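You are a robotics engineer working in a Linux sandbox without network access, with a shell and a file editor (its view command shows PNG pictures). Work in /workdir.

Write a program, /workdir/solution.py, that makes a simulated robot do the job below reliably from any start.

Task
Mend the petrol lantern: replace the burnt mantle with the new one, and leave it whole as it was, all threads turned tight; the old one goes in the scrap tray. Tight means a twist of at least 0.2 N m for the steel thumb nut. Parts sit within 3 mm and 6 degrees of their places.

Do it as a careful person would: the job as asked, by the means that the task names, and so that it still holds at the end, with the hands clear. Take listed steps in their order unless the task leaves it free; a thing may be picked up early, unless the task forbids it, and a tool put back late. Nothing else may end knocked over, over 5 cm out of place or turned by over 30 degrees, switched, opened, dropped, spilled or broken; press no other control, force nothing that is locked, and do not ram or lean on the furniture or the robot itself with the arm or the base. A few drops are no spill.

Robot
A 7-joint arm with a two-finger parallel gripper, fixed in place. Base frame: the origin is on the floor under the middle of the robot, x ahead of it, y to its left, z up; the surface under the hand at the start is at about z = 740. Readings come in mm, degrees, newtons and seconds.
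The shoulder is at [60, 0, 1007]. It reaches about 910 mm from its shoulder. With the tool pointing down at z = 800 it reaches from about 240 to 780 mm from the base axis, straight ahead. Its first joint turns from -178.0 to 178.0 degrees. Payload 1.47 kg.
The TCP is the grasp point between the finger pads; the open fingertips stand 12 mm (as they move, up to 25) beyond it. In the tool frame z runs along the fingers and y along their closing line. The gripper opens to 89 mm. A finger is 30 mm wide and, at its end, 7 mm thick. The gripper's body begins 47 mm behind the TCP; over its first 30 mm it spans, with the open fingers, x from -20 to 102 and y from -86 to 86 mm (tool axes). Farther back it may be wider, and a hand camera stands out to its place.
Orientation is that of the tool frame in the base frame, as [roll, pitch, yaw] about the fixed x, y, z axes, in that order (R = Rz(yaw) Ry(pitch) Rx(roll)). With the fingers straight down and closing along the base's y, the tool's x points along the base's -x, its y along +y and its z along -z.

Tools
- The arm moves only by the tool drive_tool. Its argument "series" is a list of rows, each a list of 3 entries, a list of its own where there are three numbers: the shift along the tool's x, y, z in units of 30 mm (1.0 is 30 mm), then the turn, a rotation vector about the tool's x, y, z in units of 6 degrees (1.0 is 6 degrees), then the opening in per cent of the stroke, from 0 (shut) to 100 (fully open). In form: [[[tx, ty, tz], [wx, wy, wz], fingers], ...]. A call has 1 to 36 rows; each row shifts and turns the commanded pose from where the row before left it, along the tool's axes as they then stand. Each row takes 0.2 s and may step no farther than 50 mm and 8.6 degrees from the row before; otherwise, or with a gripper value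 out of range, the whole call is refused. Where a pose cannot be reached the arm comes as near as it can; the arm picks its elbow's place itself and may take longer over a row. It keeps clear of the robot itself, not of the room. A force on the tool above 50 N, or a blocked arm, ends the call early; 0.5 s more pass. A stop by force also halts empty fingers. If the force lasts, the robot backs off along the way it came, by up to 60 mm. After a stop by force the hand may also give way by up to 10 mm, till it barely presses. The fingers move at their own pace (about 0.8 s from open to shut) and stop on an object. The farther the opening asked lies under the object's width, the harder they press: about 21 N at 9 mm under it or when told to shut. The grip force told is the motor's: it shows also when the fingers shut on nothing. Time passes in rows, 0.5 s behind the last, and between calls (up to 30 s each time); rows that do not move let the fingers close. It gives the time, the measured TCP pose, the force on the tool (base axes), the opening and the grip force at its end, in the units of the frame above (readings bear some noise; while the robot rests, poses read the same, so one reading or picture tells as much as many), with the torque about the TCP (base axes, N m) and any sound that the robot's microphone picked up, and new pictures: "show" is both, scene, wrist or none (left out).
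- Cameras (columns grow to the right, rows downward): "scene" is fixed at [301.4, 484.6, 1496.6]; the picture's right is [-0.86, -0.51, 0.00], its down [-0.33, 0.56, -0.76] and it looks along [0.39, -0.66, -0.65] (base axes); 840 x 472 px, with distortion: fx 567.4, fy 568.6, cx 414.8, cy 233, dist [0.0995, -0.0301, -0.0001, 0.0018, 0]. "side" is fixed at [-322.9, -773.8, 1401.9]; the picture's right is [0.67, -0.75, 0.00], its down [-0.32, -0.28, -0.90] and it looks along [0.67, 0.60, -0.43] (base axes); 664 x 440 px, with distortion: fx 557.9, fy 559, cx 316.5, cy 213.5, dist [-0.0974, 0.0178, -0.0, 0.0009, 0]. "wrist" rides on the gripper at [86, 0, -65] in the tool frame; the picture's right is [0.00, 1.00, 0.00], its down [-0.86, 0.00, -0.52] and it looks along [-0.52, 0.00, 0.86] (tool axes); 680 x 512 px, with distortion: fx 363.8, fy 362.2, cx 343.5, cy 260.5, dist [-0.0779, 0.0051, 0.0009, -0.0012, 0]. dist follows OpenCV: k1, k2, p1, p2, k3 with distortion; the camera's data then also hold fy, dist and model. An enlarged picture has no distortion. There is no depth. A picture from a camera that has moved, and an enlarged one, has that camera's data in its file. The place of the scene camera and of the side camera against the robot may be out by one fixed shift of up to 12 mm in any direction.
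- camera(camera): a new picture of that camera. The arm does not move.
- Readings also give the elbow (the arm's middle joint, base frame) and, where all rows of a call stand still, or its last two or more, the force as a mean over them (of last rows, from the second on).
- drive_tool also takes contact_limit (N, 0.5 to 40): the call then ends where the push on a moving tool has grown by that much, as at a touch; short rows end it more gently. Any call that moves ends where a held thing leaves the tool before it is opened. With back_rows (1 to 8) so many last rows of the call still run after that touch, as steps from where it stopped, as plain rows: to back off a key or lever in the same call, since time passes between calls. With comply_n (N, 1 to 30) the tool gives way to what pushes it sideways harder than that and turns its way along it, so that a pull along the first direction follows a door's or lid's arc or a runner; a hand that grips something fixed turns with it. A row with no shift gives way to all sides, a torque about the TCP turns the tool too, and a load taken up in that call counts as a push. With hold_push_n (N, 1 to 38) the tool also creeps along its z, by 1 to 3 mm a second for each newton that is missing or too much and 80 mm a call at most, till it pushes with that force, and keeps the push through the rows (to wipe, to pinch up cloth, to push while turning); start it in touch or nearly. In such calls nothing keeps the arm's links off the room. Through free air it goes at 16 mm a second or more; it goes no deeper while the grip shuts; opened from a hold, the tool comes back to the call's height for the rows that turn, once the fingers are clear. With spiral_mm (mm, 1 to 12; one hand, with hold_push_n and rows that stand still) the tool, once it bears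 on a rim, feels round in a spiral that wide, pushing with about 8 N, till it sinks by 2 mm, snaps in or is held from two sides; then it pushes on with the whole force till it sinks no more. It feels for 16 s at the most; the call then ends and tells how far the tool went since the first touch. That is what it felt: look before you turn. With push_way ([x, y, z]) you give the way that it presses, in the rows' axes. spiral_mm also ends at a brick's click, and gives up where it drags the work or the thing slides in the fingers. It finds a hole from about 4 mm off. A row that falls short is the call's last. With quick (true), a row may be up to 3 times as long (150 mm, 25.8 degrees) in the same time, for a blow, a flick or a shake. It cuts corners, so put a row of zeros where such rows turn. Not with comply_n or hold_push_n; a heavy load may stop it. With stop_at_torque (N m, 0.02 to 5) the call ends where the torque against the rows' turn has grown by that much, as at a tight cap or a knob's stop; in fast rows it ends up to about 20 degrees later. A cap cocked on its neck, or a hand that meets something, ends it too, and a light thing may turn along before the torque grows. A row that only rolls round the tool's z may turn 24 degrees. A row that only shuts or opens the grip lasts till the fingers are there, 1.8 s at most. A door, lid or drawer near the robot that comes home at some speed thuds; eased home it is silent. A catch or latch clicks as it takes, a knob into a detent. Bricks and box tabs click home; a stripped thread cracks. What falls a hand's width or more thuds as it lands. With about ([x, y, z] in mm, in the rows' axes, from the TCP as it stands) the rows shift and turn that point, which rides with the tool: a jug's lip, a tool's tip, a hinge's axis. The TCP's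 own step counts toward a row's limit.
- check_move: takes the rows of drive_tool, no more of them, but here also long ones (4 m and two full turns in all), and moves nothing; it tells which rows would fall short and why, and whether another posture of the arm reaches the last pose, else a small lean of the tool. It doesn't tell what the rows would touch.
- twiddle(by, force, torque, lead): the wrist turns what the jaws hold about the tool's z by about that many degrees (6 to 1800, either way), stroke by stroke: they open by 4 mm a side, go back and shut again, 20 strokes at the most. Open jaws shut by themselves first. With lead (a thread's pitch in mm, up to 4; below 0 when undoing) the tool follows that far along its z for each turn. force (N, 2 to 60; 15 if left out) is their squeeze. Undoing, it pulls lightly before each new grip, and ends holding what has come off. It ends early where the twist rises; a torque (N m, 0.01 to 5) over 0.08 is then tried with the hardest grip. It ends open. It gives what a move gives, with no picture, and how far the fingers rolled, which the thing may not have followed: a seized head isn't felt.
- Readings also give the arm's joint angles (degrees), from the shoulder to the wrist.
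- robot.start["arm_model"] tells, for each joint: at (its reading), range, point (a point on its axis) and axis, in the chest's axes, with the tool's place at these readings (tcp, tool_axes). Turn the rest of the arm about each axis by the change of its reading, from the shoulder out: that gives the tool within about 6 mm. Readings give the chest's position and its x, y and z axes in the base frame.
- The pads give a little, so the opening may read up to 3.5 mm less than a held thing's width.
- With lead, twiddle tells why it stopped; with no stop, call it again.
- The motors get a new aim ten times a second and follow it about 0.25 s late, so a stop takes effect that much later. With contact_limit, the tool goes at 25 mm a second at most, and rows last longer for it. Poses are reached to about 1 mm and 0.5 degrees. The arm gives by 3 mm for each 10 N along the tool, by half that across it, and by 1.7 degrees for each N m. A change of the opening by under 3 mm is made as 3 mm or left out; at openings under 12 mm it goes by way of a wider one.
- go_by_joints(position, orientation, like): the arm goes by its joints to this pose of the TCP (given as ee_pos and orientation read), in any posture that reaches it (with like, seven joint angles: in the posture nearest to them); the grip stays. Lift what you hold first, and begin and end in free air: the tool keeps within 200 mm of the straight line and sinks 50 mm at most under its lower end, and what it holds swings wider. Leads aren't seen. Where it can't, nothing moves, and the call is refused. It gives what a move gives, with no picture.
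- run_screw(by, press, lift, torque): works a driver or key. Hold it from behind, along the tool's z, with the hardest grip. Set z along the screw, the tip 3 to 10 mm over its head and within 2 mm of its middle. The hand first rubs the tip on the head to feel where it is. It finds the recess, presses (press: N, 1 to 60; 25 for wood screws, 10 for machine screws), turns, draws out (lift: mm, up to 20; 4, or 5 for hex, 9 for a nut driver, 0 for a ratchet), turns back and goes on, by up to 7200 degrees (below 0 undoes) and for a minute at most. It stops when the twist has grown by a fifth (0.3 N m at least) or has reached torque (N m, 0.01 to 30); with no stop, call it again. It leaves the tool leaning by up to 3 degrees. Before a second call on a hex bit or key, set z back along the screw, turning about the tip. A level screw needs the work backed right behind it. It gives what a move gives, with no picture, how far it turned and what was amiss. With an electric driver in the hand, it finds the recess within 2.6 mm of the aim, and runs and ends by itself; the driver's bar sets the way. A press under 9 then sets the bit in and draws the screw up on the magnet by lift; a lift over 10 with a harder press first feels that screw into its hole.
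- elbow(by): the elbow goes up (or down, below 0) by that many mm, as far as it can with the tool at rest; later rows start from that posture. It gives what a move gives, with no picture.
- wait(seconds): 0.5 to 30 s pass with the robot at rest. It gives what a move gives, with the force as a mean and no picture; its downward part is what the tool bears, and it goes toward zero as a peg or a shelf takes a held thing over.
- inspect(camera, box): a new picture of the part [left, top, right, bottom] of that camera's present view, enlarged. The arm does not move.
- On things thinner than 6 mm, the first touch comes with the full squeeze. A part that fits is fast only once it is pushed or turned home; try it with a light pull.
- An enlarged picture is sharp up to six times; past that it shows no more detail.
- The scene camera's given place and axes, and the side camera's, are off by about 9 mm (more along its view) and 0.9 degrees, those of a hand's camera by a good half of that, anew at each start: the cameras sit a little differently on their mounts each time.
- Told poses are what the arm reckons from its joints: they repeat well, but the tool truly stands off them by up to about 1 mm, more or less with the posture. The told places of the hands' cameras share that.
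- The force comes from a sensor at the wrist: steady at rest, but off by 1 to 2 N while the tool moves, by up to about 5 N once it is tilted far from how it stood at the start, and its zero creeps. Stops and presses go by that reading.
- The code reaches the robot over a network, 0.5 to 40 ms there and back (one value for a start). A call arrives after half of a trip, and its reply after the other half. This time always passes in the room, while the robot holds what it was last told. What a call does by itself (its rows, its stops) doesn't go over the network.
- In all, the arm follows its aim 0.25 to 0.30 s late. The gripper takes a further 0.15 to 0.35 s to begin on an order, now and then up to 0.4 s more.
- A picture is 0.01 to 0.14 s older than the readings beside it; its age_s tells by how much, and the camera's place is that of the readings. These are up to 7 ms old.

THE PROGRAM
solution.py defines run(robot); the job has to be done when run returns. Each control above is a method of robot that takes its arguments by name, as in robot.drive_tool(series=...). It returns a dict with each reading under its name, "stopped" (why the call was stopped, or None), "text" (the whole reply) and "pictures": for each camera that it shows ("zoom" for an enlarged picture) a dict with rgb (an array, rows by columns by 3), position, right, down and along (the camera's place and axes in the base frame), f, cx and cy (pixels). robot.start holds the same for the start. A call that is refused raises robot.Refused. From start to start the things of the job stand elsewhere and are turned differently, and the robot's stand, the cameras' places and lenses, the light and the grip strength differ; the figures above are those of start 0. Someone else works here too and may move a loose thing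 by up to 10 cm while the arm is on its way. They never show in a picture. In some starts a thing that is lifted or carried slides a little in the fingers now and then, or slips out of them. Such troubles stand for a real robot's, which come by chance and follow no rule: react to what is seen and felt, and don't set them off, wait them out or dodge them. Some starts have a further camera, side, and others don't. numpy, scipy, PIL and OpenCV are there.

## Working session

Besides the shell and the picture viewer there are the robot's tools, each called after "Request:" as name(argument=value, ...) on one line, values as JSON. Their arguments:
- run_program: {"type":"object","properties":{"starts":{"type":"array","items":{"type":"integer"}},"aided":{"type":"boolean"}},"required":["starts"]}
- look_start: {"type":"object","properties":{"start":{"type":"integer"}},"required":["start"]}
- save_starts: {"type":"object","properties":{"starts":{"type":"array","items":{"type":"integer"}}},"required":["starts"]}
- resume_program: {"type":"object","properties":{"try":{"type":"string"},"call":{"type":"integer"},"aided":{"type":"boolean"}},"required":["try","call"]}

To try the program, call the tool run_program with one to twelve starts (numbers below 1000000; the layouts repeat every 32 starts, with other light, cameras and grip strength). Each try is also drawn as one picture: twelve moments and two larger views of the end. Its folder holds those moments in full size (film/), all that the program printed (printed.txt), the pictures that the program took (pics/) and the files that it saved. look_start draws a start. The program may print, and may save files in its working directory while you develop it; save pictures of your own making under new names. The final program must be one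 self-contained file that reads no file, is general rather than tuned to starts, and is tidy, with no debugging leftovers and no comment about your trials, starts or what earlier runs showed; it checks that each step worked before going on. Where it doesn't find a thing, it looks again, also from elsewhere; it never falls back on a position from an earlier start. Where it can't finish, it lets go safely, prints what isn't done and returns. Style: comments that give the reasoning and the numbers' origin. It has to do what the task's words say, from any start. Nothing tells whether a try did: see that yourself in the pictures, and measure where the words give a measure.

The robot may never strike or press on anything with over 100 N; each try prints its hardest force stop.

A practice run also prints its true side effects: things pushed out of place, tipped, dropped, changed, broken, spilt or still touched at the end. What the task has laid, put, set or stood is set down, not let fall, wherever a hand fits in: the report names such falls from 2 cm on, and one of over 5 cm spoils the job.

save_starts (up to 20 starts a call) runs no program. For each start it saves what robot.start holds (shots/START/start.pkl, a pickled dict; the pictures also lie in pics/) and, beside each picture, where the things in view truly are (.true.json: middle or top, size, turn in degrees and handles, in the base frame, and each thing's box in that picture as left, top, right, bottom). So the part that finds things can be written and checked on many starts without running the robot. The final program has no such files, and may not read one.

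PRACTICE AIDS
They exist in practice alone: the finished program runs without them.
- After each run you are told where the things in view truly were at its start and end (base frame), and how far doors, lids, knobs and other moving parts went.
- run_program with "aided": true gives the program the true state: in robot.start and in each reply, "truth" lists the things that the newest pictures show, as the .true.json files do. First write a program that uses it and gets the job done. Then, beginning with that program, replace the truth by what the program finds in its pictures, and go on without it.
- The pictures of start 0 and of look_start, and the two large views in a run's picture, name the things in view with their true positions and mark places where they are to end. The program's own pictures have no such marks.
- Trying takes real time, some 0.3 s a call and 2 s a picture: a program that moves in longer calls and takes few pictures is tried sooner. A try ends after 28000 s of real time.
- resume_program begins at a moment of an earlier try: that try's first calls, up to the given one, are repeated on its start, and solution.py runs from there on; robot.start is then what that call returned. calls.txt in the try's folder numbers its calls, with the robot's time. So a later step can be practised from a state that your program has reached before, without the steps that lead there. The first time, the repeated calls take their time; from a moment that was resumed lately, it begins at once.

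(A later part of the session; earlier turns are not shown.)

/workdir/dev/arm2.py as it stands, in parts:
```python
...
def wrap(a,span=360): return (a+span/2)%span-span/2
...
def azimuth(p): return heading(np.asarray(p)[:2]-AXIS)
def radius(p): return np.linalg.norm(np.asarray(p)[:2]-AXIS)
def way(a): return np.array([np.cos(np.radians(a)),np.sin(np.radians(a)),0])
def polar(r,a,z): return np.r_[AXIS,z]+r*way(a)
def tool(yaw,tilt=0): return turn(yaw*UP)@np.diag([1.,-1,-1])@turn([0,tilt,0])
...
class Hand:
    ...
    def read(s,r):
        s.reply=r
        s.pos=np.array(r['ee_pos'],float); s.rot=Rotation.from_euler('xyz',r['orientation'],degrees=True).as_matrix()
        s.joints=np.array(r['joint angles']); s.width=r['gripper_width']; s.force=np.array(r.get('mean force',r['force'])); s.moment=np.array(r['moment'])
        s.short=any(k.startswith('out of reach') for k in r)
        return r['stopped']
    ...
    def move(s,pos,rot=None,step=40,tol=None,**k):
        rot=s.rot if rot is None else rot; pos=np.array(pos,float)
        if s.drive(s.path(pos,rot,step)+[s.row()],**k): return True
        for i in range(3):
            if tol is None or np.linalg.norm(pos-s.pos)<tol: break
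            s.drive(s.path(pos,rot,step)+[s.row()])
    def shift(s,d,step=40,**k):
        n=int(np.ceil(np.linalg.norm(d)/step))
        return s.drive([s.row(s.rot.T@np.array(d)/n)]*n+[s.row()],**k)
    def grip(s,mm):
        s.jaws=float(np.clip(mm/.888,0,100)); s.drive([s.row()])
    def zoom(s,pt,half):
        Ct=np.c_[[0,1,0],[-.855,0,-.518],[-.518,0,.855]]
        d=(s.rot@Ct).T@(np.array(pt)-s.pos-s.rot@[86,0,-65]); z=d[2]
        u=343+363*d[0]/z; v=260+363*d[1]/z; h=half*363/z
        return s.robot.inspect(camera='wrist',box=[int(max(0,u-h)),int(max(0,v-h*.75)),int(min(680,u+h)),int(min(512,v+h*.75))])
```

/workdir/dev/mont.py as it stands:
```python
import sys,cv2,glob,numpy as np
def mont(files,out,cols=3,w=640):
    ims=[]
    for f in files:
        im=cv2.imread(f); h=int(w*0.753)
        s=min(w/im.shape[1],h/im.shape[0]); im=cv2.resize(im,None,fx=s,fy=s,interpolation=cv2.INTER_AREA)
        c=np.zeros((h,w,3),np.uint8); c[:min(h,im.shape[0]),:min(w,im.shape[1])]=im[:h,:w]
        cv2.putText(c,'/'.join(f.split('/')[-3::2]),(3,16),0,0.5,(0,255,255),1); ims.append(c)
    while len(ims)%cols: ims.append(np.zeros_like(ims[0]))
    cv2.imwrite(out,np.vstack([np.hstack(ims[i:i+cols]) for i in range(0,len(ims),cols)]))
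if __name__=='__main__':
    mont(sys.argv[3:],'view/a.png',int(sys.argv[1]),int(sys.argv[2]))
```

View /workdir/view/a.png

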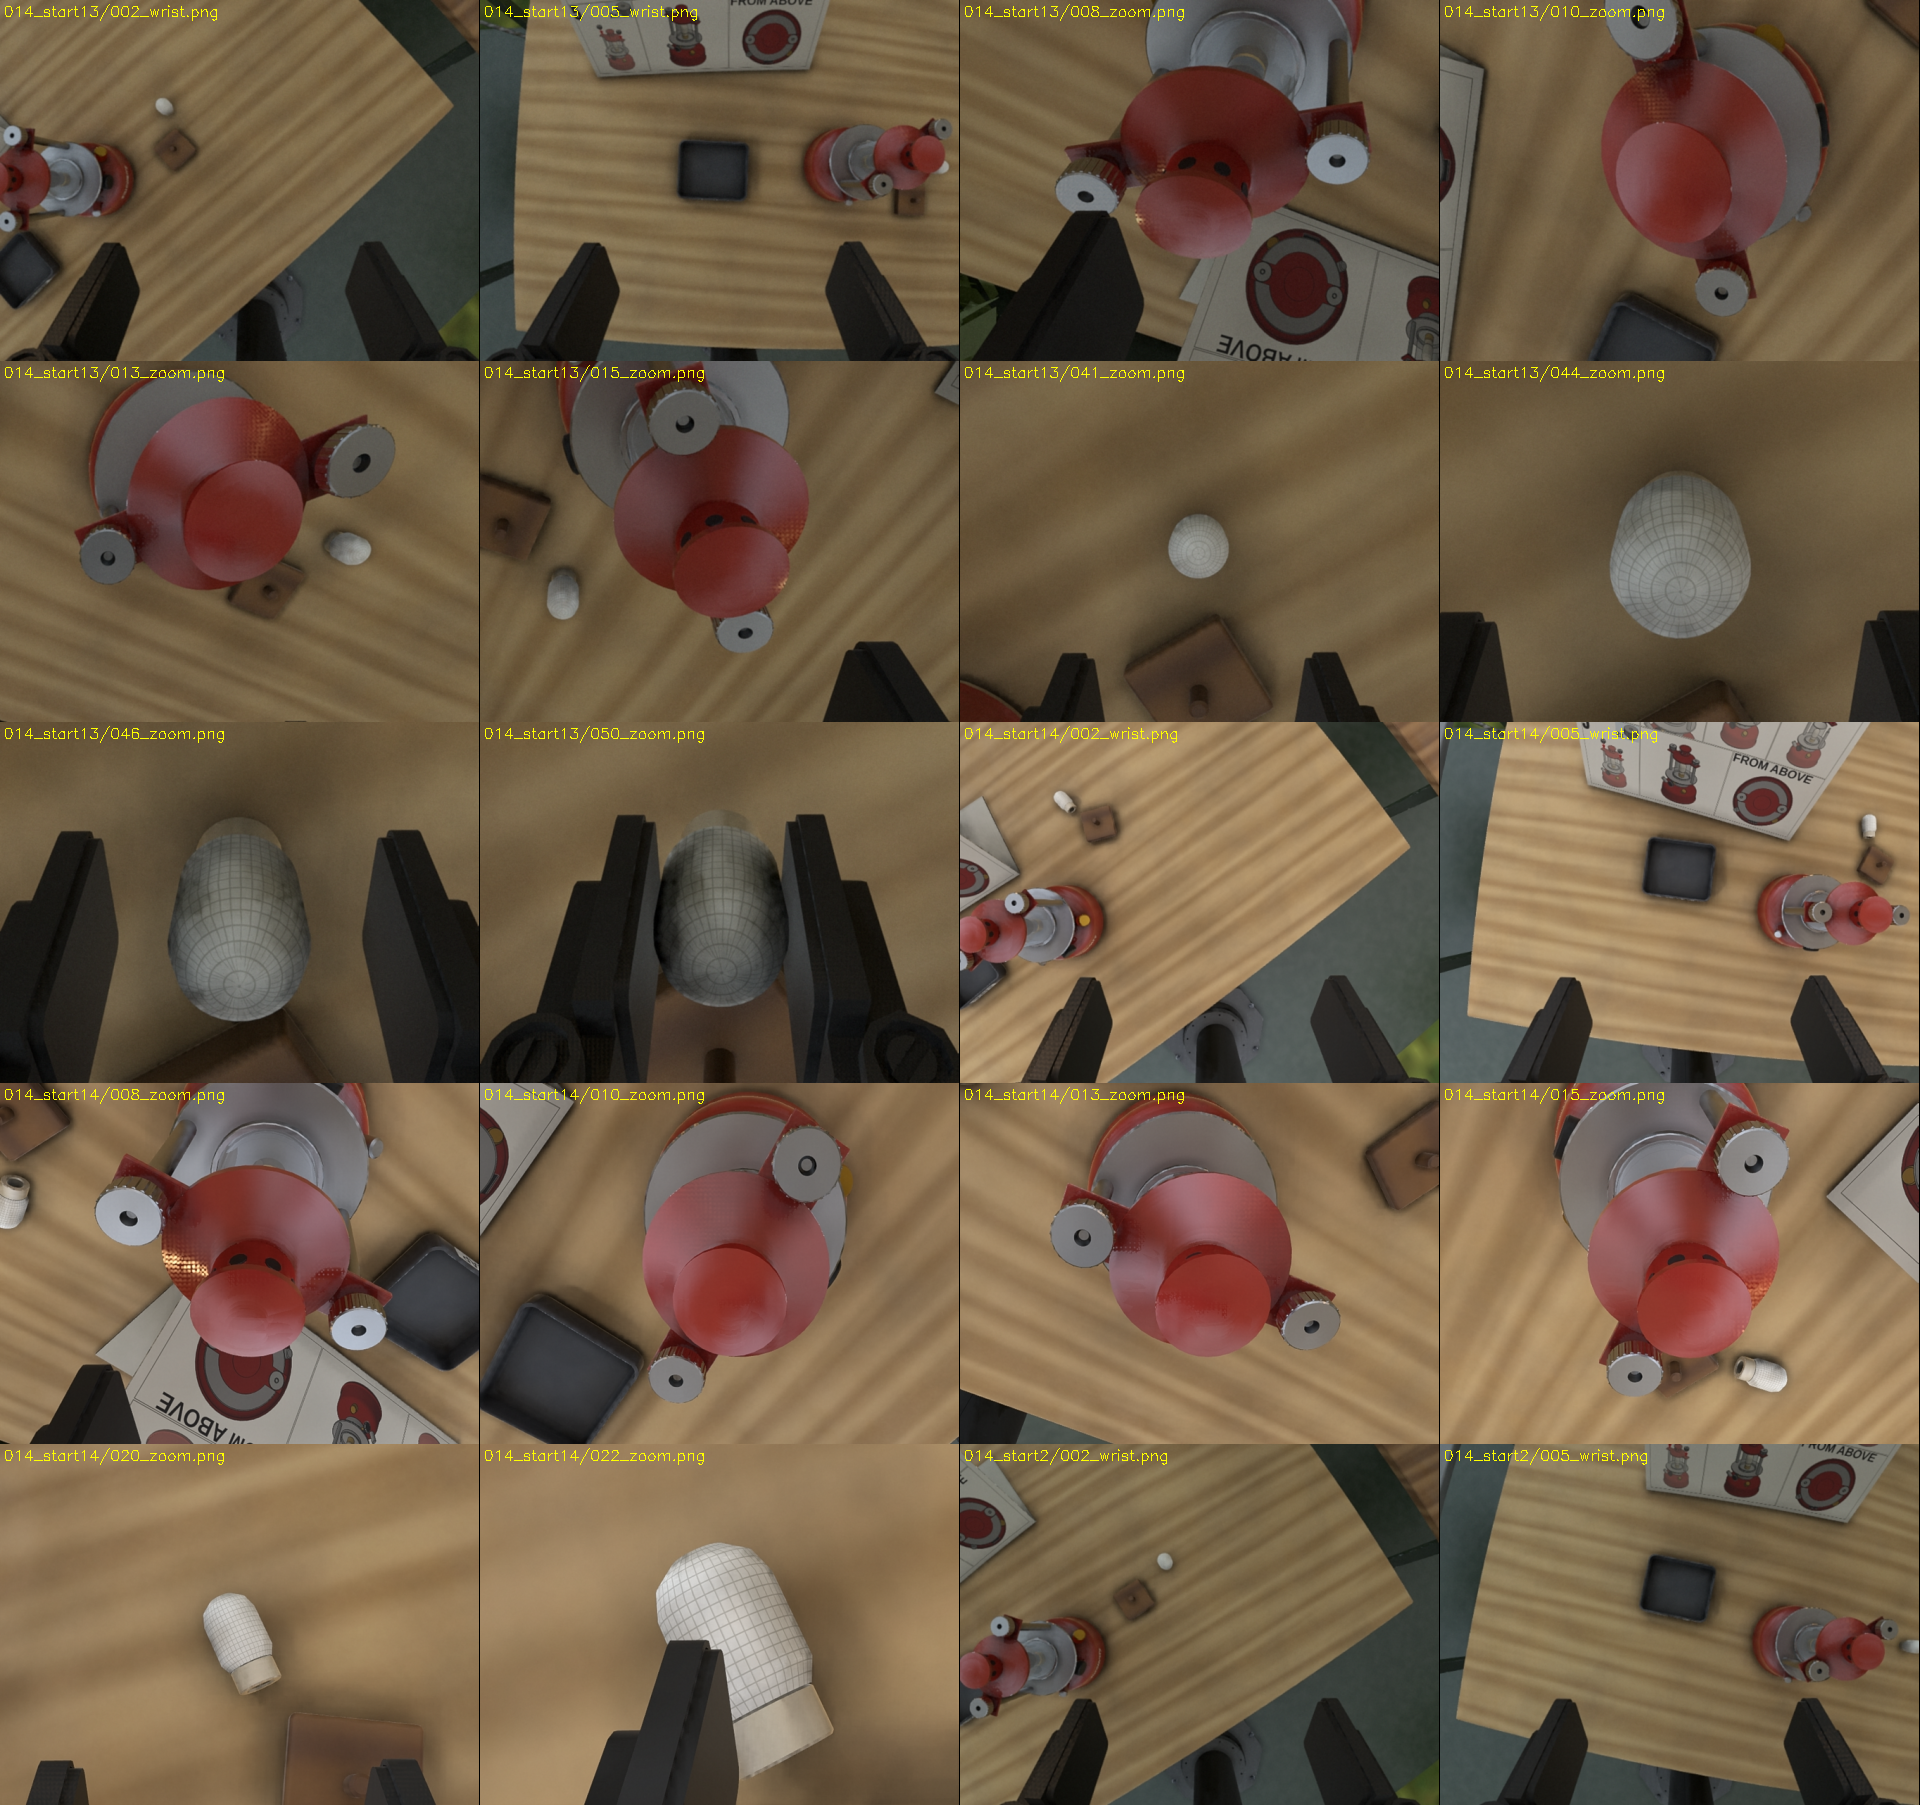

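```bash
cd /workdir && cat > dev/e11.py <<'E'
import pickle
def run(robot):
    h=Hand(robot); T={}; log=[]
    def note(r,tag):
        log.append((tag,h.reply['t'],h.pos,h.rot,h.joints,{k:v for k,v in r.get('pictures',{}).items()},r.get('truth')))
        for t in r.get('truth',[]):
            k=t['name']
            if k=='steel thumb nut' or 'centre' not in t: continue
            if k in T and k not in('glass globe','lantern hood','burnt mantle') and np.abs(np.array(T[k]['centre'])-t['centre']).max()>3 and not (k=='new mantle' and tag.startswith('carry')): print('MOVED',tag,h.reply['t'],k,T[k]['centre'],T[k]['yaw'],t['centre'],t['yaw'],t['tilt'])
            T[k]=t
    note(robot.start,'start')
    L=np.array(T['red petrol lantern']['centre'],float); az=azimuth(L); r=min(max(radius(L),520),600)
    for i,da in enumerate((18,0,-18)):
        p=polar(r,az+da,1180); R=tool(az+da,34)
        if i==0: h.read(robot.go_by_joints(position=p.tolist(),orientation=Rotation.from_matrix(R).as_euler('xyz',degrees=True).tolist(),like=[az+da,0,0,90,0,60,0]))
        else: h.move(p,R)
        note(robot.camera(camera='wrist'),'survey')
    L=np.array(T['red petrol lantern']['centre'],float); c=np.r_[L[:2],950]; rel=wrap(T['red petrol lantern']['yaw']+90-az,180)
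    for dy,z in ((-150,1040),(-30,1080),(30,1030),(150,1070)):
        y=az+rel+dy
        if abs(rel+dy)>165: y=az+rel+np.sign(dy)*(165-abs(rel))
        p=np.r_[L[:2],z]-20*way(y)
        if radius(p)>620: p=polar(620,azimuth(p),z)
        h.move(p,tool(y))
        note(h.zoom(c,100),'cal')
    m=np.array(T['new mantle']['centre'],float); am=azimuth(m)
    h.move(polar(min(radius(m),700),am,1070),tool(am,31)); note(h.zoom(m,130),'far look')
    m=np.array(T['new mantle']['centre'],float)
    if T['new mantle']['tilt']<10 and radius(m)<715 and np.radians(az-am)*min(radius(m),radius(L))>115:
        h.grip(50); R=tool(am-90)
        h.move(polar(min(600,radius(m)),am,1020),R)
        h.move(m+[0,0,123],R); note(h.zoom(m,110),'hover')
        m=np.array(T['new mantle']['centre'],float)
        h.move(m+[0,0,68],R); note(h.zoom(m,50),'hover2')
        m=np.array(T['new mantle']['centre'],float)
        h.move(m+[0,0,23],R,step=15,contact_limit=8); note(h.zoom(m,50),'hover3'); h.grip(0); g=h.reply['gripper_force']; W=[]
        for d in ([0,0,30],[0,0,100],-150*way(am),150*way(am),[0,0,-100]):
            h.shift(d); note(h.zoom(h.pos-[0,0,20],50),'carry'); W.append((h.width,*(np.array(T['new mantle']['centre'])-h.pos).round().astype(int).tolist(),T['new mantle']['tilt']))
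        print('grip',g,W)
        h.shift([0,0,-33],step=3,contact_limit=3); h.grip(50); h.shift([0,0,100])
    else:
        h.grip(0); print('grip on nothing',h.reply['gripper_force'])
    pickle.dump(log,open('log.pkl','wb'))
E
cat dev/arm2.py dev/e11.py > solution.py
```

```text
(no output)
```

Request:
run_program(starts=[32,33,35,36,37,39,40,41,42,43,50,57], aided=true)

```text
start 32: the program ran to its end; ended at 54 s after 38 calls; force stops 0; side effects: none; picture: runs/015_start32/film.png
truly, at the start (base frame, mm): red petrol lantern middle [616.0, -164.0, 843.0], turned -99.0 degrees; new mantle middle [424.0, -348.0, 763.0], turned -147.0 degrees; glass globe middle [616.0, -164.0, 886.0], turned -99.0 degrees; lantern hood middle [616.0, -164.0, 953.0], turned -99.0 degrees; steel thumb nut middle [624.0, -111.0, 941.0], turned -99.0 degrees; steel thumb nut middle [608.0, -216.0, 941.0], turned -99.0 degrees; burnt mantle middle [616.0, -164.0, 882.0], turned -99.0 degrees; lamp scrap top [560.0, 40.0, 744.0], turned -90.0 degrees; scrap tray middle [560.0, 40.0, 754.0], turned -90.0 degrees
truly, at the end (base frame, mm): red petrol lantern middle [616.0, -164.0, 843.0], turned -99.0 degrees; new mantle middle [425.0, -349.0, 763.0], turned -143.0 degrees; glass globe middle [616.0, -164.0, 886.0], turned -99.0 degrees; lantern hood middle [616.0, -164.0, 953.0], turned -99.0 degrees; steel thumb nut middle [624.0, -111.0, 941.0], turned -99.0 degrees; steel thumb nut middle [608.0, -216.0, 941.0], turned -99.0 degrees; burnt mantle middle [616.0, -164.0, 882.0], turned -99.0 degrees; lamp scrap top [560.0, 40.0, 744.0], turned -90.0 degrees; mantle block middle [520.0, -360.0, 756.0], turned -90.0 degrees; scrap tray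 middle [560.0, 40.0, 754.0], turned -90.0 degrees
grip 28.2 [(26.0, 0, 0, -23, 0), (26.0, 0, 0, -23, 0), (26.0, 0, 0, -23, 0), (25.5, -1, 0, -22, 0), (25.5, 0, -1, -22, 0)]

start 33: the program ran to its end; ended at 28 s after 17 calls; force stops 0; side effects: none; picture: runs/015_start33/film.png
truly, at the start (base frame, mm): red petrol lantern middle [330.0, -530.0, 843.0], turned 174.0 degrees; new mantle middle [393.0, -720.0, 763.0], turned -128.0 degrees; glass globe middle [330.0, -530.0, 886.0], turned 174.0 degrees; lantern hood middle [330.0, -530.0, 953.0], turned 174.0 degrees; steel thumb nut middle [382.0, -536.0, 941.0], turned 174.0 degrees; steel thumb nut middle [277.0, -525.0, 941.0], turned 174.0 degrees; burnt mantle middle [330.0, -530.0, 882.0], turned 174.0 degrees; lamp scrap top [566.0, -438.0, 744.0], turned -135.0 degrees
truly, at the end (base frame, mm): red petrol lantern middle [330.0, -530.0, 843.0], turned 174.0 degrees; new mantle middle [393.0, -720.0, 763.0], turned -128.0 degrees; glass globe middle [330.0, -530.0, 886.0], turned 174.0 degrees; lantern hood middle [330.0, -530.0, 953.0], turned 174.0 degrees; steel thumb nut middle [382.0, -536.0, 941.0], turned 174.0 degrees; steel thumb nut middle [277.0, -525.0, 941.0], turned 174.0 degrees; burnt mantle middle [330.0, -530.0, 882.0], turned 174.0 degrees; lamp scrap top [566.0, -438.0, 744.0], turned -135.0 degrees; mantle block middle [255.0, -693.0, 756.0], turned -135.0 degrees; lantern leaflet middle [665.0, -636.0, 873.0], turned -138.0 degrees; scrap tray middle [566.0, -438.0, 754.0], turned -135.0 degrees
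grip on nothing 22.9

start 35: the program ran to its end; ended at 53 s after 38 calls; force stops 0; side effects: none; picture: runs/015_start35/film.png
truly, at the start (base frame, mm): red petrol lantern middle [505.0, -3.0, 843.0], turned -55.0 degrees; new mantle middle [425.0, -176.0, 763.0], turned 68.0 degrees; glass globe middle [505.0, -3.0, 886.0], turned -55.0 degrees; lantern hood middle [505.0, -3.0, 953.0], turned -55.0 degrees; steel thumb nut middle [475.0, 41.0, 941.0], turned -55.0 degrees; steel thumb nut middle [536.0, -46.0, 941.0], turned -55.0 degrees; burnt mantle middle [505.0, -3.0, 882.0], turned -55.0 degrees; lamp scrap top [560.0, 240.0, 744.0], turned -90.0 degrees; scrap tray middle [560.0, 240.0, 754.0], turned -90.0 degrees
truly, at the end (base frame, mm): red petrol lantern middle [505.0, -3.0, 843.0], turned -55.0 degrees; new mantle middle [425.0, -176.0, 763.0], turned 68.0 degrees; glass globe middle [505.0, -3.0, 886.0], turned -55.0 degrees; lantern hood middle [505.0, -3.0, 953.0], turned -55.0 degrees; steel thumb nut middle [475.0, 41.0, 941.0], turned -55.0 degrees; steel thumb nut middle [536.0, -46.0, 941.0], turned -55.0 degrees; burnt mantle middle [505.0, -3.0, 882.0], turned -55.0 degrees; lamp scrap top [560.0, 240.0, 744.0], turned -90.0 degrees; mantle block middle [520.0, -160.0, 756.0], turned -90.0 degrees
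grip 28.1 [(25.6, -1, 0, -22, 0), (25.6, 0, 0, -23, 0), (25.6, 0, 0, -23, 0), (25.6, 0, -1, -22, 0), (25.6, 0, 0, -22, 0)]

start 36: the program ran to its end; ended at 52 s after 38 calls; force stops 0; side effects: none; picture: runs/015_start36/film.png
truly, at the start (base frame, mm): red petrol lantern middle [384.0, -525.0, 843.0], turned -128.0 degrees; new mantle middle [274.0, -578.0, 763.0], turned -43.0 degrees; glass globe middle [384.0, -525.0, 886.0], turned -128.0 degrees; lantern hood middle [384.0, -525.0, 953.0], turned -128.0 degrees; steel thumb nut middle [416.0, -484.0, 941.0], turned -128.0 degrees; steel thumb nut middle [351.0, -567.0, 941.0], turned -128.0 degrees; burnt mantle middle [384.0, -525.0, 882.0], turned -128.0 degrees; lamp scrap top [530.0, -403.0, 744.0], turned -135.0 degrees
truly, at the end (base frame, mm): red petrol lantern middle [384.0, -525.0, 843.0], turned -128.0 degrees; new mantle middle [274.0, -579.0, 763.0], turned -43.0 degrees; glass globe middle [384.0, -525.0, 886.0], turned -128.0 degrees; lantern hood middle [384.0, -525.0, 953.0], turned -128.0 degrees; steel thumb nut middle [416.0, -484.0, 941.0], turned -128.0 degrees; steel thumb nut middle [351.0, -567.0, 941.0], turned -128.0 degrees; burnt mantle middle [384.0, -525.0, 882.0], turned -128.0 degrees; lamp scrap top [530.0, -403.0, 744.0], turned -135.0 degrees; mantle block middle [219.0, -658.0, 756.0], turned -135.0 degrees; scrap tray middle [530.0, -403.0, 754.0], turned -135.0 degrees; lantern leaflet middle [656.0, -711.0, 873.0], turned -127.0 degrees
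grip 21.7 [(25.6, -1, -1, -24, 1), (25.6, 0, 0, -24, 1), (25.6, 0, 0, -24, 1), (25.6, 0, 0, -24, 1), (25.6, 0, 0, -24, 1)]

start 37: the program ran to its end; ended at 53 s after 38 calls; force stops 0; side effects: none; picture: runs/015_start37/film.png
truly, at the start (base frame, mm): red petrol lantern middle [666.0, -173.0, 843.0], turned -93.0 degrees; new mantle middle [510.0, -287.0, 763.0], turned 160.0 degrees; glass globe middle [666.0, -173.0, 886.0], turned -93.0 degrees; lantern hood middle [666.0, -173.0, 953.0], turned -93.0 degrees; steel thumb nut middle [668.0, -121.0, 941.0], turned -93.0 degrees; steel thumb nut middle [663.0, -226.0, 941.0], turned -93.0 degrees; burnt mantle middle [666.0, -173.0, 882.0], turned -93.0 degrees; lamp scrap top [572.0, 53.0, 744.0], turned 110.0 degrees
truly, at the end (base frame, mm): red petrol lantern middle [666.0, -173.0, 843.0], turned -93.0 degrees; new mantle middle [511.0, -288.0, 763.0], turned 161.0 degrees; glass globe middle [666.0, -173.0, 886.0], turned -93.0 degrees; lantern hood middle [666.0, -173.0, 953.0], turned -93.0 degrees; steel thumb nut middle [668.0, -121.0, 941.0], turned -93.0 degrees; steel thumb nut middle [663.0, -226.0, 941.0], turned -93.0 degrees; burnt mantle middle [666.0, -173.0, 882.0], turned -93.0 degrees; lamp scrap top [572.0, 53.0, 744.0], turned 110.0 degrees; mantle block middle [520.0, -210.0, 756.0], turned -90.0 degrees; scrap tray middle [572.0, 53.0, 754.0], turned 110.0 degrees
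grip 27.7 [(25.2, 0, -1, -23, 1), (25.2, 1, 0, -23, 1), (25.2, 0, -1, -23, 1), (25.2, 1, 0, -23, 1), (25.2, 1, -1, -22, 1)]

start 39: the program ran to its end; ended at 52 s after 38 calls; force stops 0; side effects: none; picture: runs/015_start39/film.png
truly, at the start (base frame, mm): red petrol lantern middle [406.0, -475.0, 843.0], turned -86.0 degrees; new mantle middle [216.0, -543.0, 763.0], turned -141.0 degrees; glass globe middle [406.0, -475.0, 886.0], turned -86.0 degrees; lantern hood middle [406.0, -475.0, 953.0], turned -86.0 degrees; steel thumb nut middle [402.0, -422.0, 941.0], turned -86.0 degrees; steel thumb nut middle [410.0, -527.0, 941.0], turned -86.0 degrees; burnt mantle middle [406.0, -475.0, 882.0], turned -86.0 degrees; lamp scrap top [601.0, -332.0, 744.0], turned -135.0 degrees
truly, at the end (base frame, mm): red petrol lantern middle [406.0, -475.0, 843.0], turned -86.0 degrees; new mantle middle [217.0, -544.0, 763.0], turned -140.0 degrees; glass globe middle [406.0, -475.0, 886.0], turned -86.0 degrees; lantern hood middle [406.0, -475.0, 953.0], turned -86.0 degrees; steel thumb nut middle [402.0, -422.0, 941.0], turned -86.0 degrees; steel thumb nut middle [410.0, -527.0, 941.0], turned -86.0 degrees; burnt mantle middle [406.0, -475.0, 882.0], turned -86.0 degrees; lamp scrap top [601.0, -332.0, 744.0], turned -135.0 degrees; mantle block middle [290.0, -587.0, 756.0], turned -135.0 degrees
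grip 28.2 [(25.5, 0, -1, -23, 0), (25.5, 0, 0, -24, 0), (25.5, 0, 0, -24, 0), (25.5, 0, 0, -23, 0), (25.5, 0, -1, -24, 0)]

start 40: the program ran to its end; ended at 53 s after 38 calls; force stops 0; side effects: none; picture: runs/015_start40/film.png
truly, at the start (base frame, mm): red petrol lantern middle [366.0, -593.0, 843.0], turned 164.0 degrees; new mantle middle [153.0, -705.0, 763.0], turned -80.0 degrees; glass globe middle [366.0, -593.0, 886.0], turned 164.0 degrees; lantern hood middle [366.0, -593.0, 953.0], turned 164.0 degrees; steel thumb nut middle [417.0, -607.0, 941.0], turned 164.0 degrees; steel thumb nut middle [315.0, -578.0, 941.0], turned 164.0 degrees; burnt mantle middle [366.0, -593.0, 882.0], turned 164.0 degrees; lamp scrap top [530.0, -403.0, 744.0], turned -135.0 degrees
truly, at the end (base frame, mm): red petrol lantern middle [366.0, -593.0, 843.0], turned 164.0 degrees; new mantle middle [153.0, -702.0, 763.0], turned -80.0 degrees; glass globe middle [366.0, -593.0, 886.0], turned 164.0 degrees; lantern hood middle [366.0, -593.0, 953.0], turned 164.0 degrees; steel thumb nut middle [417.0, -607.0, 941.0], turned 164.0 degrees; steel thumb nut middle [315.0, -578.0, 941.0], turned 164.0 degrees; burnt mantle middle [366.0, -593.0, 882.0], turned 164.0 degrees; lamp scrap top [530.0, -403.0, 744.0], turned -135.0 degrees; mantle block middle [191.0, -672.0, 756.0], turned -153.0 degrees; lantern leaflet middle [571.0, -754.0, 873.0], turned -134.0 degrees
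grip 27.8 [(26.1, 0, 0, -24, 0), (26.1, 0, 0, -24, 0), (26.1, 0, 0, -23, 0), (26.1, 0, 0, -24, 0), (26.1, 0, 0, -24, 0)]

start 41: the program ran to its end; ended at 53 s after 38 calls; force stops 0; side effects: none; picture: runs/015_start41/film.png
truly, at the start (base frame, mm): red petrol lantern middle [523.0, -454.0, 843.0], turned -156.0 degrees; new mantle middle [364.0, -479.0, 763.0], turned -56.0 degrees; glass globe middle [523.0, -454.0, 886.0], turned -156.0 degrees; lantern hood middle [523.0, -454.0, 953.0], turned -156.0 degrees; steel thumb nut middle [572.0, -432.0, 941.0], turned -156.0 degrees; steel thumb nut middle [475.0, -476.0, 941.0], turned -156.0 degrees; burnt mantle middle [523.0, -454.0, 882.0], turned -156.0 degrees; lamp scrap top [636.0, -297.0, 744.0], turned -135.0 degrees
truly, at the end (base frame, mm): red petrol lantern middle [523.0, -454.0, 843.0], turned -156.0 degrees; new mantle middle [364.0, -479.0, 763.0], turned -56.0 degrees; glass globe middle [523.0, -454.0, 886.0], turned -156.0 degrees; lantern hood middle [523.0, -454.0, 953.0], turned -156.0 degrees; steel thumb nut middle [572.0, -432.0, 941.0], turned -156.0 degrees; steel thumb nut middle [475.0, -476.0, 941.0], turned -156.0 degrees; burnt mantle middle [523.0, -454.0, 882.0], turned -156.0 degrees; lamp scrap top [636.0, -297.0, 744.0], turned -135.0 degrees; mantle block middle [325.0, -552.0, 756.0], turned -135.0 degrees; scrap tray middle [636.0, -297.0, 754.0], turned -135.0 degrees; lantern leaflet middle [716.0, -645.0, 873.0], turned -120.0 degrees
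grip 27.6 [(26.0, 1, 1, -23, 0), (26.0, 0, 0, -23, 0), (26.0, 0, 0, -23, 0), (26.0, 0, 0, -23, 0), (26.0, 0, 1, -23, 0)]

start 42: the program ran to its end; ended at 52 s after 38 calls; force stops 0; side effects: none; picture: runs/015_start42/film.png
truly, at the start (base frame, mm): red petrol lantern middle [389.0, -507.0, 843.0], turned 170.0 degrees; new mantle middle [180.0, -546.0, 763.0], turned 174.0 degrees; glass globe middle [389.0, -507.0, 886.0], turned 170.0 degrees; lantern hood middle [389.0, -507.0, 953.0], turned 170.0 degrees; steel thumb nut middle [441.0, -517.0, 941.0], turned 170.0 degrees; steel thumb nut middle [337.0, -498.0, 941.0], turned 170.0 degrees; burnt mantle middle [389.0, -507.0, 882.0], turned 170.0 degrees; lamp scrap top [530.0, -332.0, 744.0], turned -135.0 degrees
truly, at the end (base frame, mm): red petrol lantern middle [389.0, -507.0, 843.0], turned 170.0 degrees; new mantle middle [180.0, -547.0, 763.0], turned 174.0 degrees; glass globe middle [389.0, -507.0, 886.0], turned 170.0 degrees; lantern hood middle [389.0, -507.0, 953.0], turned 170.0 degrees; steel thumb nut middle [441.0, -517.0, 941.0], turned 170.0 degrees; steel thumb nut middle [337.0, -498.0, 941.0], turned 170.0 degrees; burnt mantle middle [389.0, -507.0, 882.0], turned 170.0 degrees; lamp scrap top [530.0, -332.0, 744.0], turned -135.0 degrees; mantle block middle [219.0, -587.0, 756.0], turned -135.0 degrees; scrap tray middle [530.0, -332.0, 754.0], turned -135.0 degrees; lantern leaflet middle [604.0, -666.0, 873.0], turned -133.0 degrees
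grip 23.2 [(26.0, 0, 0, -23, 0), (26.0, 0, 0, -24, 0), (26.0, 0, 0, -23, 0), (26.0, 0, 0, -23, 0), (26.0, 0, 0, -23, 0)]

start 43: the program ran to its end; ended at 54 s after 38 calls; force stops 0; side effects: none; picture: runs/015_start43/film.png
truly, at the start (base frame, mm): red petrol lantern middle [596.0, -92.0, 843.0], turned -55.0 degrees; new mantle middle [458.0, -230.0, 763.0], turned -43.0 degrees; glass globe middle [596.0, -92.0, 886.0], turned -55.0 degrees; lantern hood middle [596.0, -92.0, 953.0], turned -55.0 degrees; steel thumb nut middle [566.0, -49.0, 941.0], turned -55.0 degrees; steel thumb nut middle [627.0, -135.0, 941.0], turned -55.0 degrees; burnt mantle middle [596.0, -92.0, 882.0], turned -55.0 degrees; lamp scrap top [560.0, 140.0, 744.0], turned -90.0 degrees; scrap tray middle [560.0, 140.0, 754.0], turned -90.0 degrees
truly, at the end (base frame, mm): red petrol lantern middle [596.0, -92.0, 843.0], turned -55.0 degrees; new mantle middle [425.0, -278.0, 753.0], turned -29.0 degrees; glass globe middle [596.0, -92.0, 886.0], turned -55.0 degrees; lantern hood middle [596.0, -92.0, 953.0], turned -55.0 degrees; steel thumb nut middle [566.0, -49.0, 941.0], turned -55.0 degrees; steel thumb nut middle [627.0, -135.0, 941.0], turned -55.0 degrees; burnt mantle middle [596.0, -92.0, 882.0], turned -55.0 degrees; lamp scrap top [560.0, 140.0, 744.0], turned -90.0 degrees; mantle block middle [520.0, -260.0, 756.0], turned -90.0 degrees
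MOVED hover2 35.1 new mantle [458.0, -230.0, 763.0] -43.0 [425.0, -279.0, 753.0] -34.0 90
MOVED hover3 39.1 new mantle [425.0, -279.0, 753.0] -34.0 [420.0, -276.0, 753.0] -34.0 90
grip 27.9 [(25.6, 0, -1, -23, 89), (25.6, 0, -1, -23, 89), (25.6, 0, -2, -23, 89), (25.6, 0, -2, -23, 89), (25.6, 0, -1, -23, 89)]

start 50: the program ran to its end; ended at 36 s after 17 calls; force stops 0; side effects: none; picture: runs/015_start50/film.png
truly, at the start (base frame, mm): red petrol lantern middle [502.0, -12.0, 843.0], turned -132.0 degrees; new mantle middle [556.0, -218.0, 753.0], turned 75.0 degrees; glass globe middle [502.0, -12.0, 886.0], turned -132.0 degrees; lantern hood middle [502.0, -12.0, 953.0], turned -132.0 degrees; steel thumb nut middle [537.0, 27.0, 941.0], turned -132.0 degrees; steel thumb nut middle [466.0, -52.0, 941.0], turned -132.0 degrees; burnt mantle middle [502.0, -12.0, 882.0], turned -132.0 degrees; lamp scrap top [560.0, 190.0, 744.0], turned -90.0 degrees; scrap tray middle [560.0, 190.0, 754.0], turned -90.0 degrees
truly, at the end (base frame, mm): red petrol lantern middle [502.0, -12.0, 843.0], turned -132.0 degrees; new mantle middle [556.0, -218.0, 753.0], turned 75.0 degrees; glass globe middle [502.0, -12.0, 886.0], turned -132.0 degrees; lantern hood middle [502.0, -12.0, 953.0], turned -132.0 degrees; steel thumb nut middle [537.0, 27.0, 941.0], turned -132.0 degrees; steel thumb nut middle [466.0, -52.0, 941.0], turned -132.0 degrees; burnt mantle middle [502.0, -12.0, 882.0], turned -132.0 degrees; lamp scrap top [560.0, 190.0, 744.0], turned -90.0 degrees; mantle block middle [616.0, -209.0, 756.0], turned -106.0 degrees
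grip on nothing 18.4

start 57: the program ran to its end; ended at 29 s after 17 calls; force stops 0; side effects: none; picture: runs/015_start57/film.png
truly, at the start (base frame, mm): red petrol lantern middle [404.0, -73.0, 843.0], turned -73.0 degrees; new mantle middle [653.0, -70.0, 763.0], turned -156.0 degrees; glass globe middle [404.0, -73.0, 886.0], turned -73.0 degrees; lantern hood middle [404.0, -73.0, 953.0], turned -73.0 degrees; steel thumb nut middle [389.0, -22.0, 941.0], turned -73.0 degrees; steel thumb nut middle [419.0, -124.0, 941.0], turned -73.0 degrees; burnt mantle middle [404.0, -73.0, 882.0], turned -73.0 degrees; lamp scrap top [560.0, 140.0, 744.0], turned -90.0 degrees; scrap tray middle [560.0, 140.0, 754.0], turned -90.0 degrees
truly, at the end (base frame, mm): red petrol lantern middle [404.0, -73.0, 843.0], turned -73.0 degrees; new mantle middle [653.0, -70.0, 763.0], turned -156.0 degrees; glass globe middle [404.0, -73.0, 886.0], turned -73.0 degrees; lantern hood middle [404.0, -73.0, 953.0], turned -73.0 degrees; steel thumb nut middle [389.0, -22.0, 941.0], turned -73.0 degrees; steel thumb nut middle [419.0, -124.0, 941.0], turned -73.0 degrees; burnt mantle middle [404.0, -73.0, 882.0], turned -73.0 degrees; lamp scrap top [560.0, 140.0, 744.0], turned -90.0 degrees; lantern leaflet middle [802.0, -47.0, 873.0], turned -85.0 degrees; scrap tray middle [560.0, 140.0, 754.0], turned -90.0 degrees; mantle block middle [520.0, -260.0, 756.0], turned -90.0 degrees
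grip on nothing 21.1
```

```bash
cd /workdir && cat runs/015_start43/calls.txt | sed -n 15,30p; python3 dev/mont.py 4 480 $(ls runs/015_start43/pics/*zoom.png | tail -9 | head -6) runs/015_start57/pics/00[2-9]_wrist.png  $(ls runs/015_start57/pics/*zoom.png | tail -1) $(ls runs/015_start33/pics/*zoom.png | tail -1) $(ls runs/015_start50/pics/*zoom.png | tail -1)
```

```text
15 26.9 s drive_tool
16 26.9 s inspect
17 28.5 s drive_tool
18 32.4 s drive_tool
19 34.0 s drive_tool
20 34.0 s inspect
21 35.1 s drive_tool
22 35.1 s inspect
23 39.1 s drive_tool
24 39.1 s inspect
25 41.1 s drive_tool
26 42.0 s drive_tool
27 42.0 s inspect
28 43.4 s drive_tool
29 43.4 s inspect
30 45.0 s drive_tool
```

View /workdir/view/a.png

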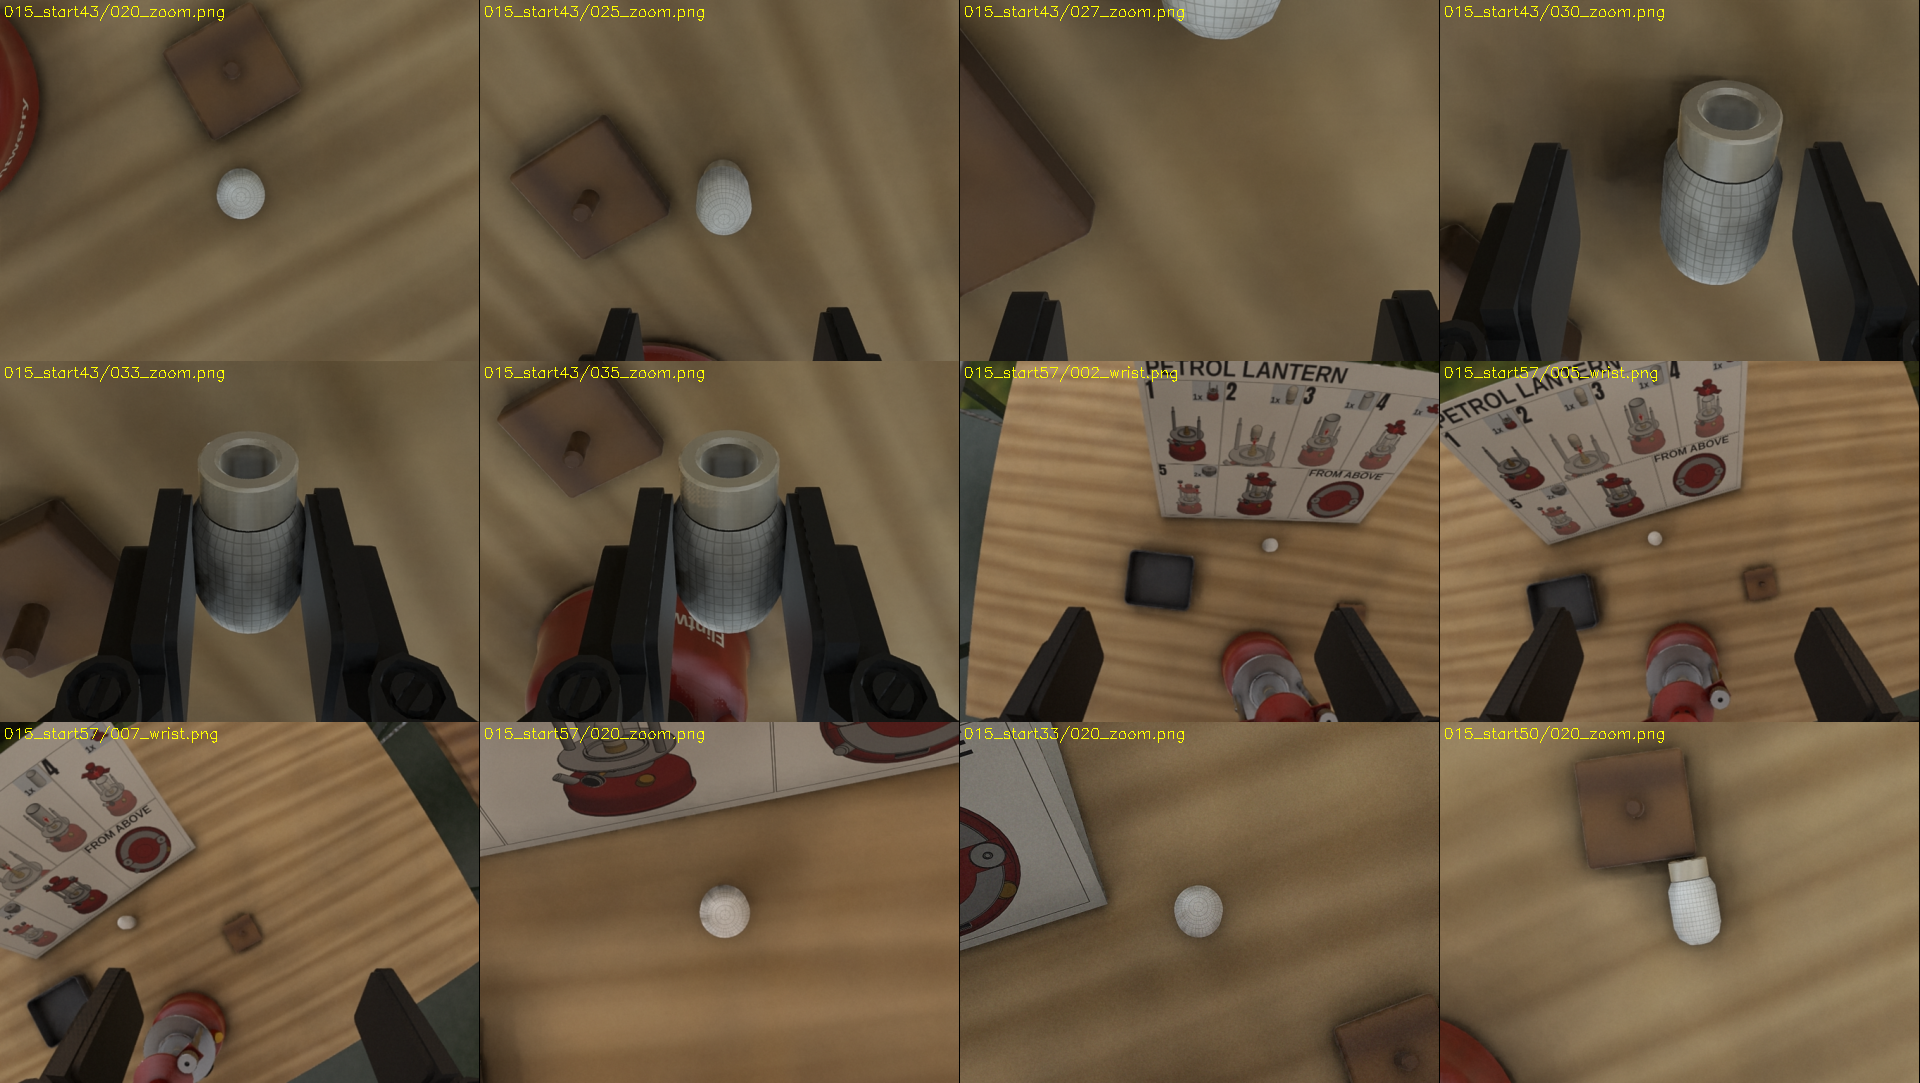

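```bash
cd /workdir && python3 - <<'E'
import pickle,numpy as np
from scipy.spatial.transform import Rotation
np.set_printoptions(suppress=True,precision=3,linewidth=200)
for s in (32,43):
    log=pickle.load(open(f'runs/015_start{s}/log.pkl','rb'))
    for tag,t,p,R,q,pics,tr in log[:10]:
        for k,c in pics.items():
            if k in('wrist','zoom'):
                A=np.c_[c['right'],c['down'],c['along']]
                print(tag,k,R.T@(c['position']-p),Rotation.from_matrix(R.T@A).as_rotvec(degrees=True),round(c['f'],1),c['cx'],c['cy'],c['rgb'].shape,c.get('age_s'),q[[2,4,6]])
print(c.keys())
E
```

```text
start wrist [ 86.8  -0.6 -66.2] [-24.364 -24.298  87.616] 363.8 343.5 260.5 (512, 680, 3) 0.049 [ -39.3  -17.7 -155.6]
survey wrist [ 86.608   0.694 -65.823] [-24.461 -24.491  87.61 ] 363.8 343.5 260.5 (512, 680, 3) 0.035 [-7.3 -1.1  0.9]
survey wrist [ 86.772   0.584 -65.786] [-24.471 -24.477  87.607] 363.8 343.5 260.5 (512, 680, 3) 0.046 [-16.   -1.5   0.6]
survey wrist [ 86.737   0.705 -65.691] [-24.436 -24.419  87.577] 363.8 343.5 260.5 (512, 680, 3) 0.024 [-24.3  -3.3   2.4]
cal zoom [ 87.024  -0.397 -65.751] [-24.389 -24.331  87.596] 531.1 340.3 344.5 (513, 680, 3) 0.038 [-22.6   9.7 138.4]
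cal zoom [ 86.06    0.852 -65.903] [-24.408 -24.425  87.657] 648.3 341.7 413.3 (513, 680, 3) 0.051 [-7.9  2.5 21.8]
cal zoom [ 85.652   0.423 -65.903] [-24.42  -24.416  87.575] 502.0 338.6 322.3 (513, 680, 3) 0.029 [ -2.1   0.7 -39.2]
cal zoom [ 86.608  -0.713 -65.806] [-24.303 -24.352  87.566] 622.9 339.7 399.6 (513, 680, 3) 0.052 [  13.1   -6.  -155.2]
far look zoom [ 86.933   1.012 -65.475] [-24.534 -24.426  87.541] 1053.9 342.4 158.4 (513, 680, 3) 0.043 [ 3.1  1.1 -0.6]
hover zoom [ 87.199  -0.07  -65.848] [-24.465 -24.394  87.607] 606.1 340.8 333.2 (513, 680, 3) 0.045 [13.8 -3.7 92.4]
start wrist [ 86.114  -0.465 -65.649] [-24.5   -24.441  87.475] 363.8 343.5 260.5 (512, 680, 3) 0.016 [ -39.7  -17.7 -139.2]
survey wrist [ 86.652   0.295 -65.385] [-24.377 -24.346  87.537] 363.8 343.5 260.5 (512, 680, 3) 0.038 [-0.2 -0.1  0. ]
survey wrist [ 86.658   0.277 -65.381] [-24.358 -24.329  87.572] 363.8 343.5 260.5 (512, 680, 3) 0.014 [-8.6 -2.5  1.5]
survey wrist [ 87.057   0.512 -65.253] [-24.343 -24.368  87.558] 363.8 343.5 260.5 (512, 680, 3) 0.024 [-16.4  -5.6   4.3]
cal zoom [ 86.748  -0.192 -65.847] [-24.293 -24.41   87.461] 530.2 342.8 341.0 (513, 680, 3) 0.041 [ -4.5   0.8 106.7]
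cal zoom [ 86.294   0.626 -65.402] [-24.419 -24.369  87.587] 656.0 339.8 415.0 (513, 680, 3) 0.015 [  2.9  -0.2 -15.2]
cal zoom [ 85.783   0.369 -65.402] [-24.484 -24.378  87.576] 499.3 338.6 324.3 (513, 680, 3) 0.026 [  6.2  -1.3 -75.6]
cal zoom [ 86.021  -0.414 -65.499] [-24.409 -24.423  87.527] 619.5 339.7 396.2 (513, 680, 3) 0.017 [  15.4   -4.9 -162.7]
far look zoom [ 87.093   0.496 -65.403] [-24.4   -24.356  87.537] 1045.9 340.7 153.3 (513, 680, 3) 0.02 [14.3 11.9 -9. ]
hover zoom [ 86.802  -0.24  -65.349] [-24.361 -24.422  87.509] 604.5 343.4 332.1 (513, 680, 3) 0.037 [36.3 -3.9 93.1]
dict_keys(['position', 'right', 'down', 'along', 'f', 'cx', 'cy', 'age_s', 'rgb'])
```

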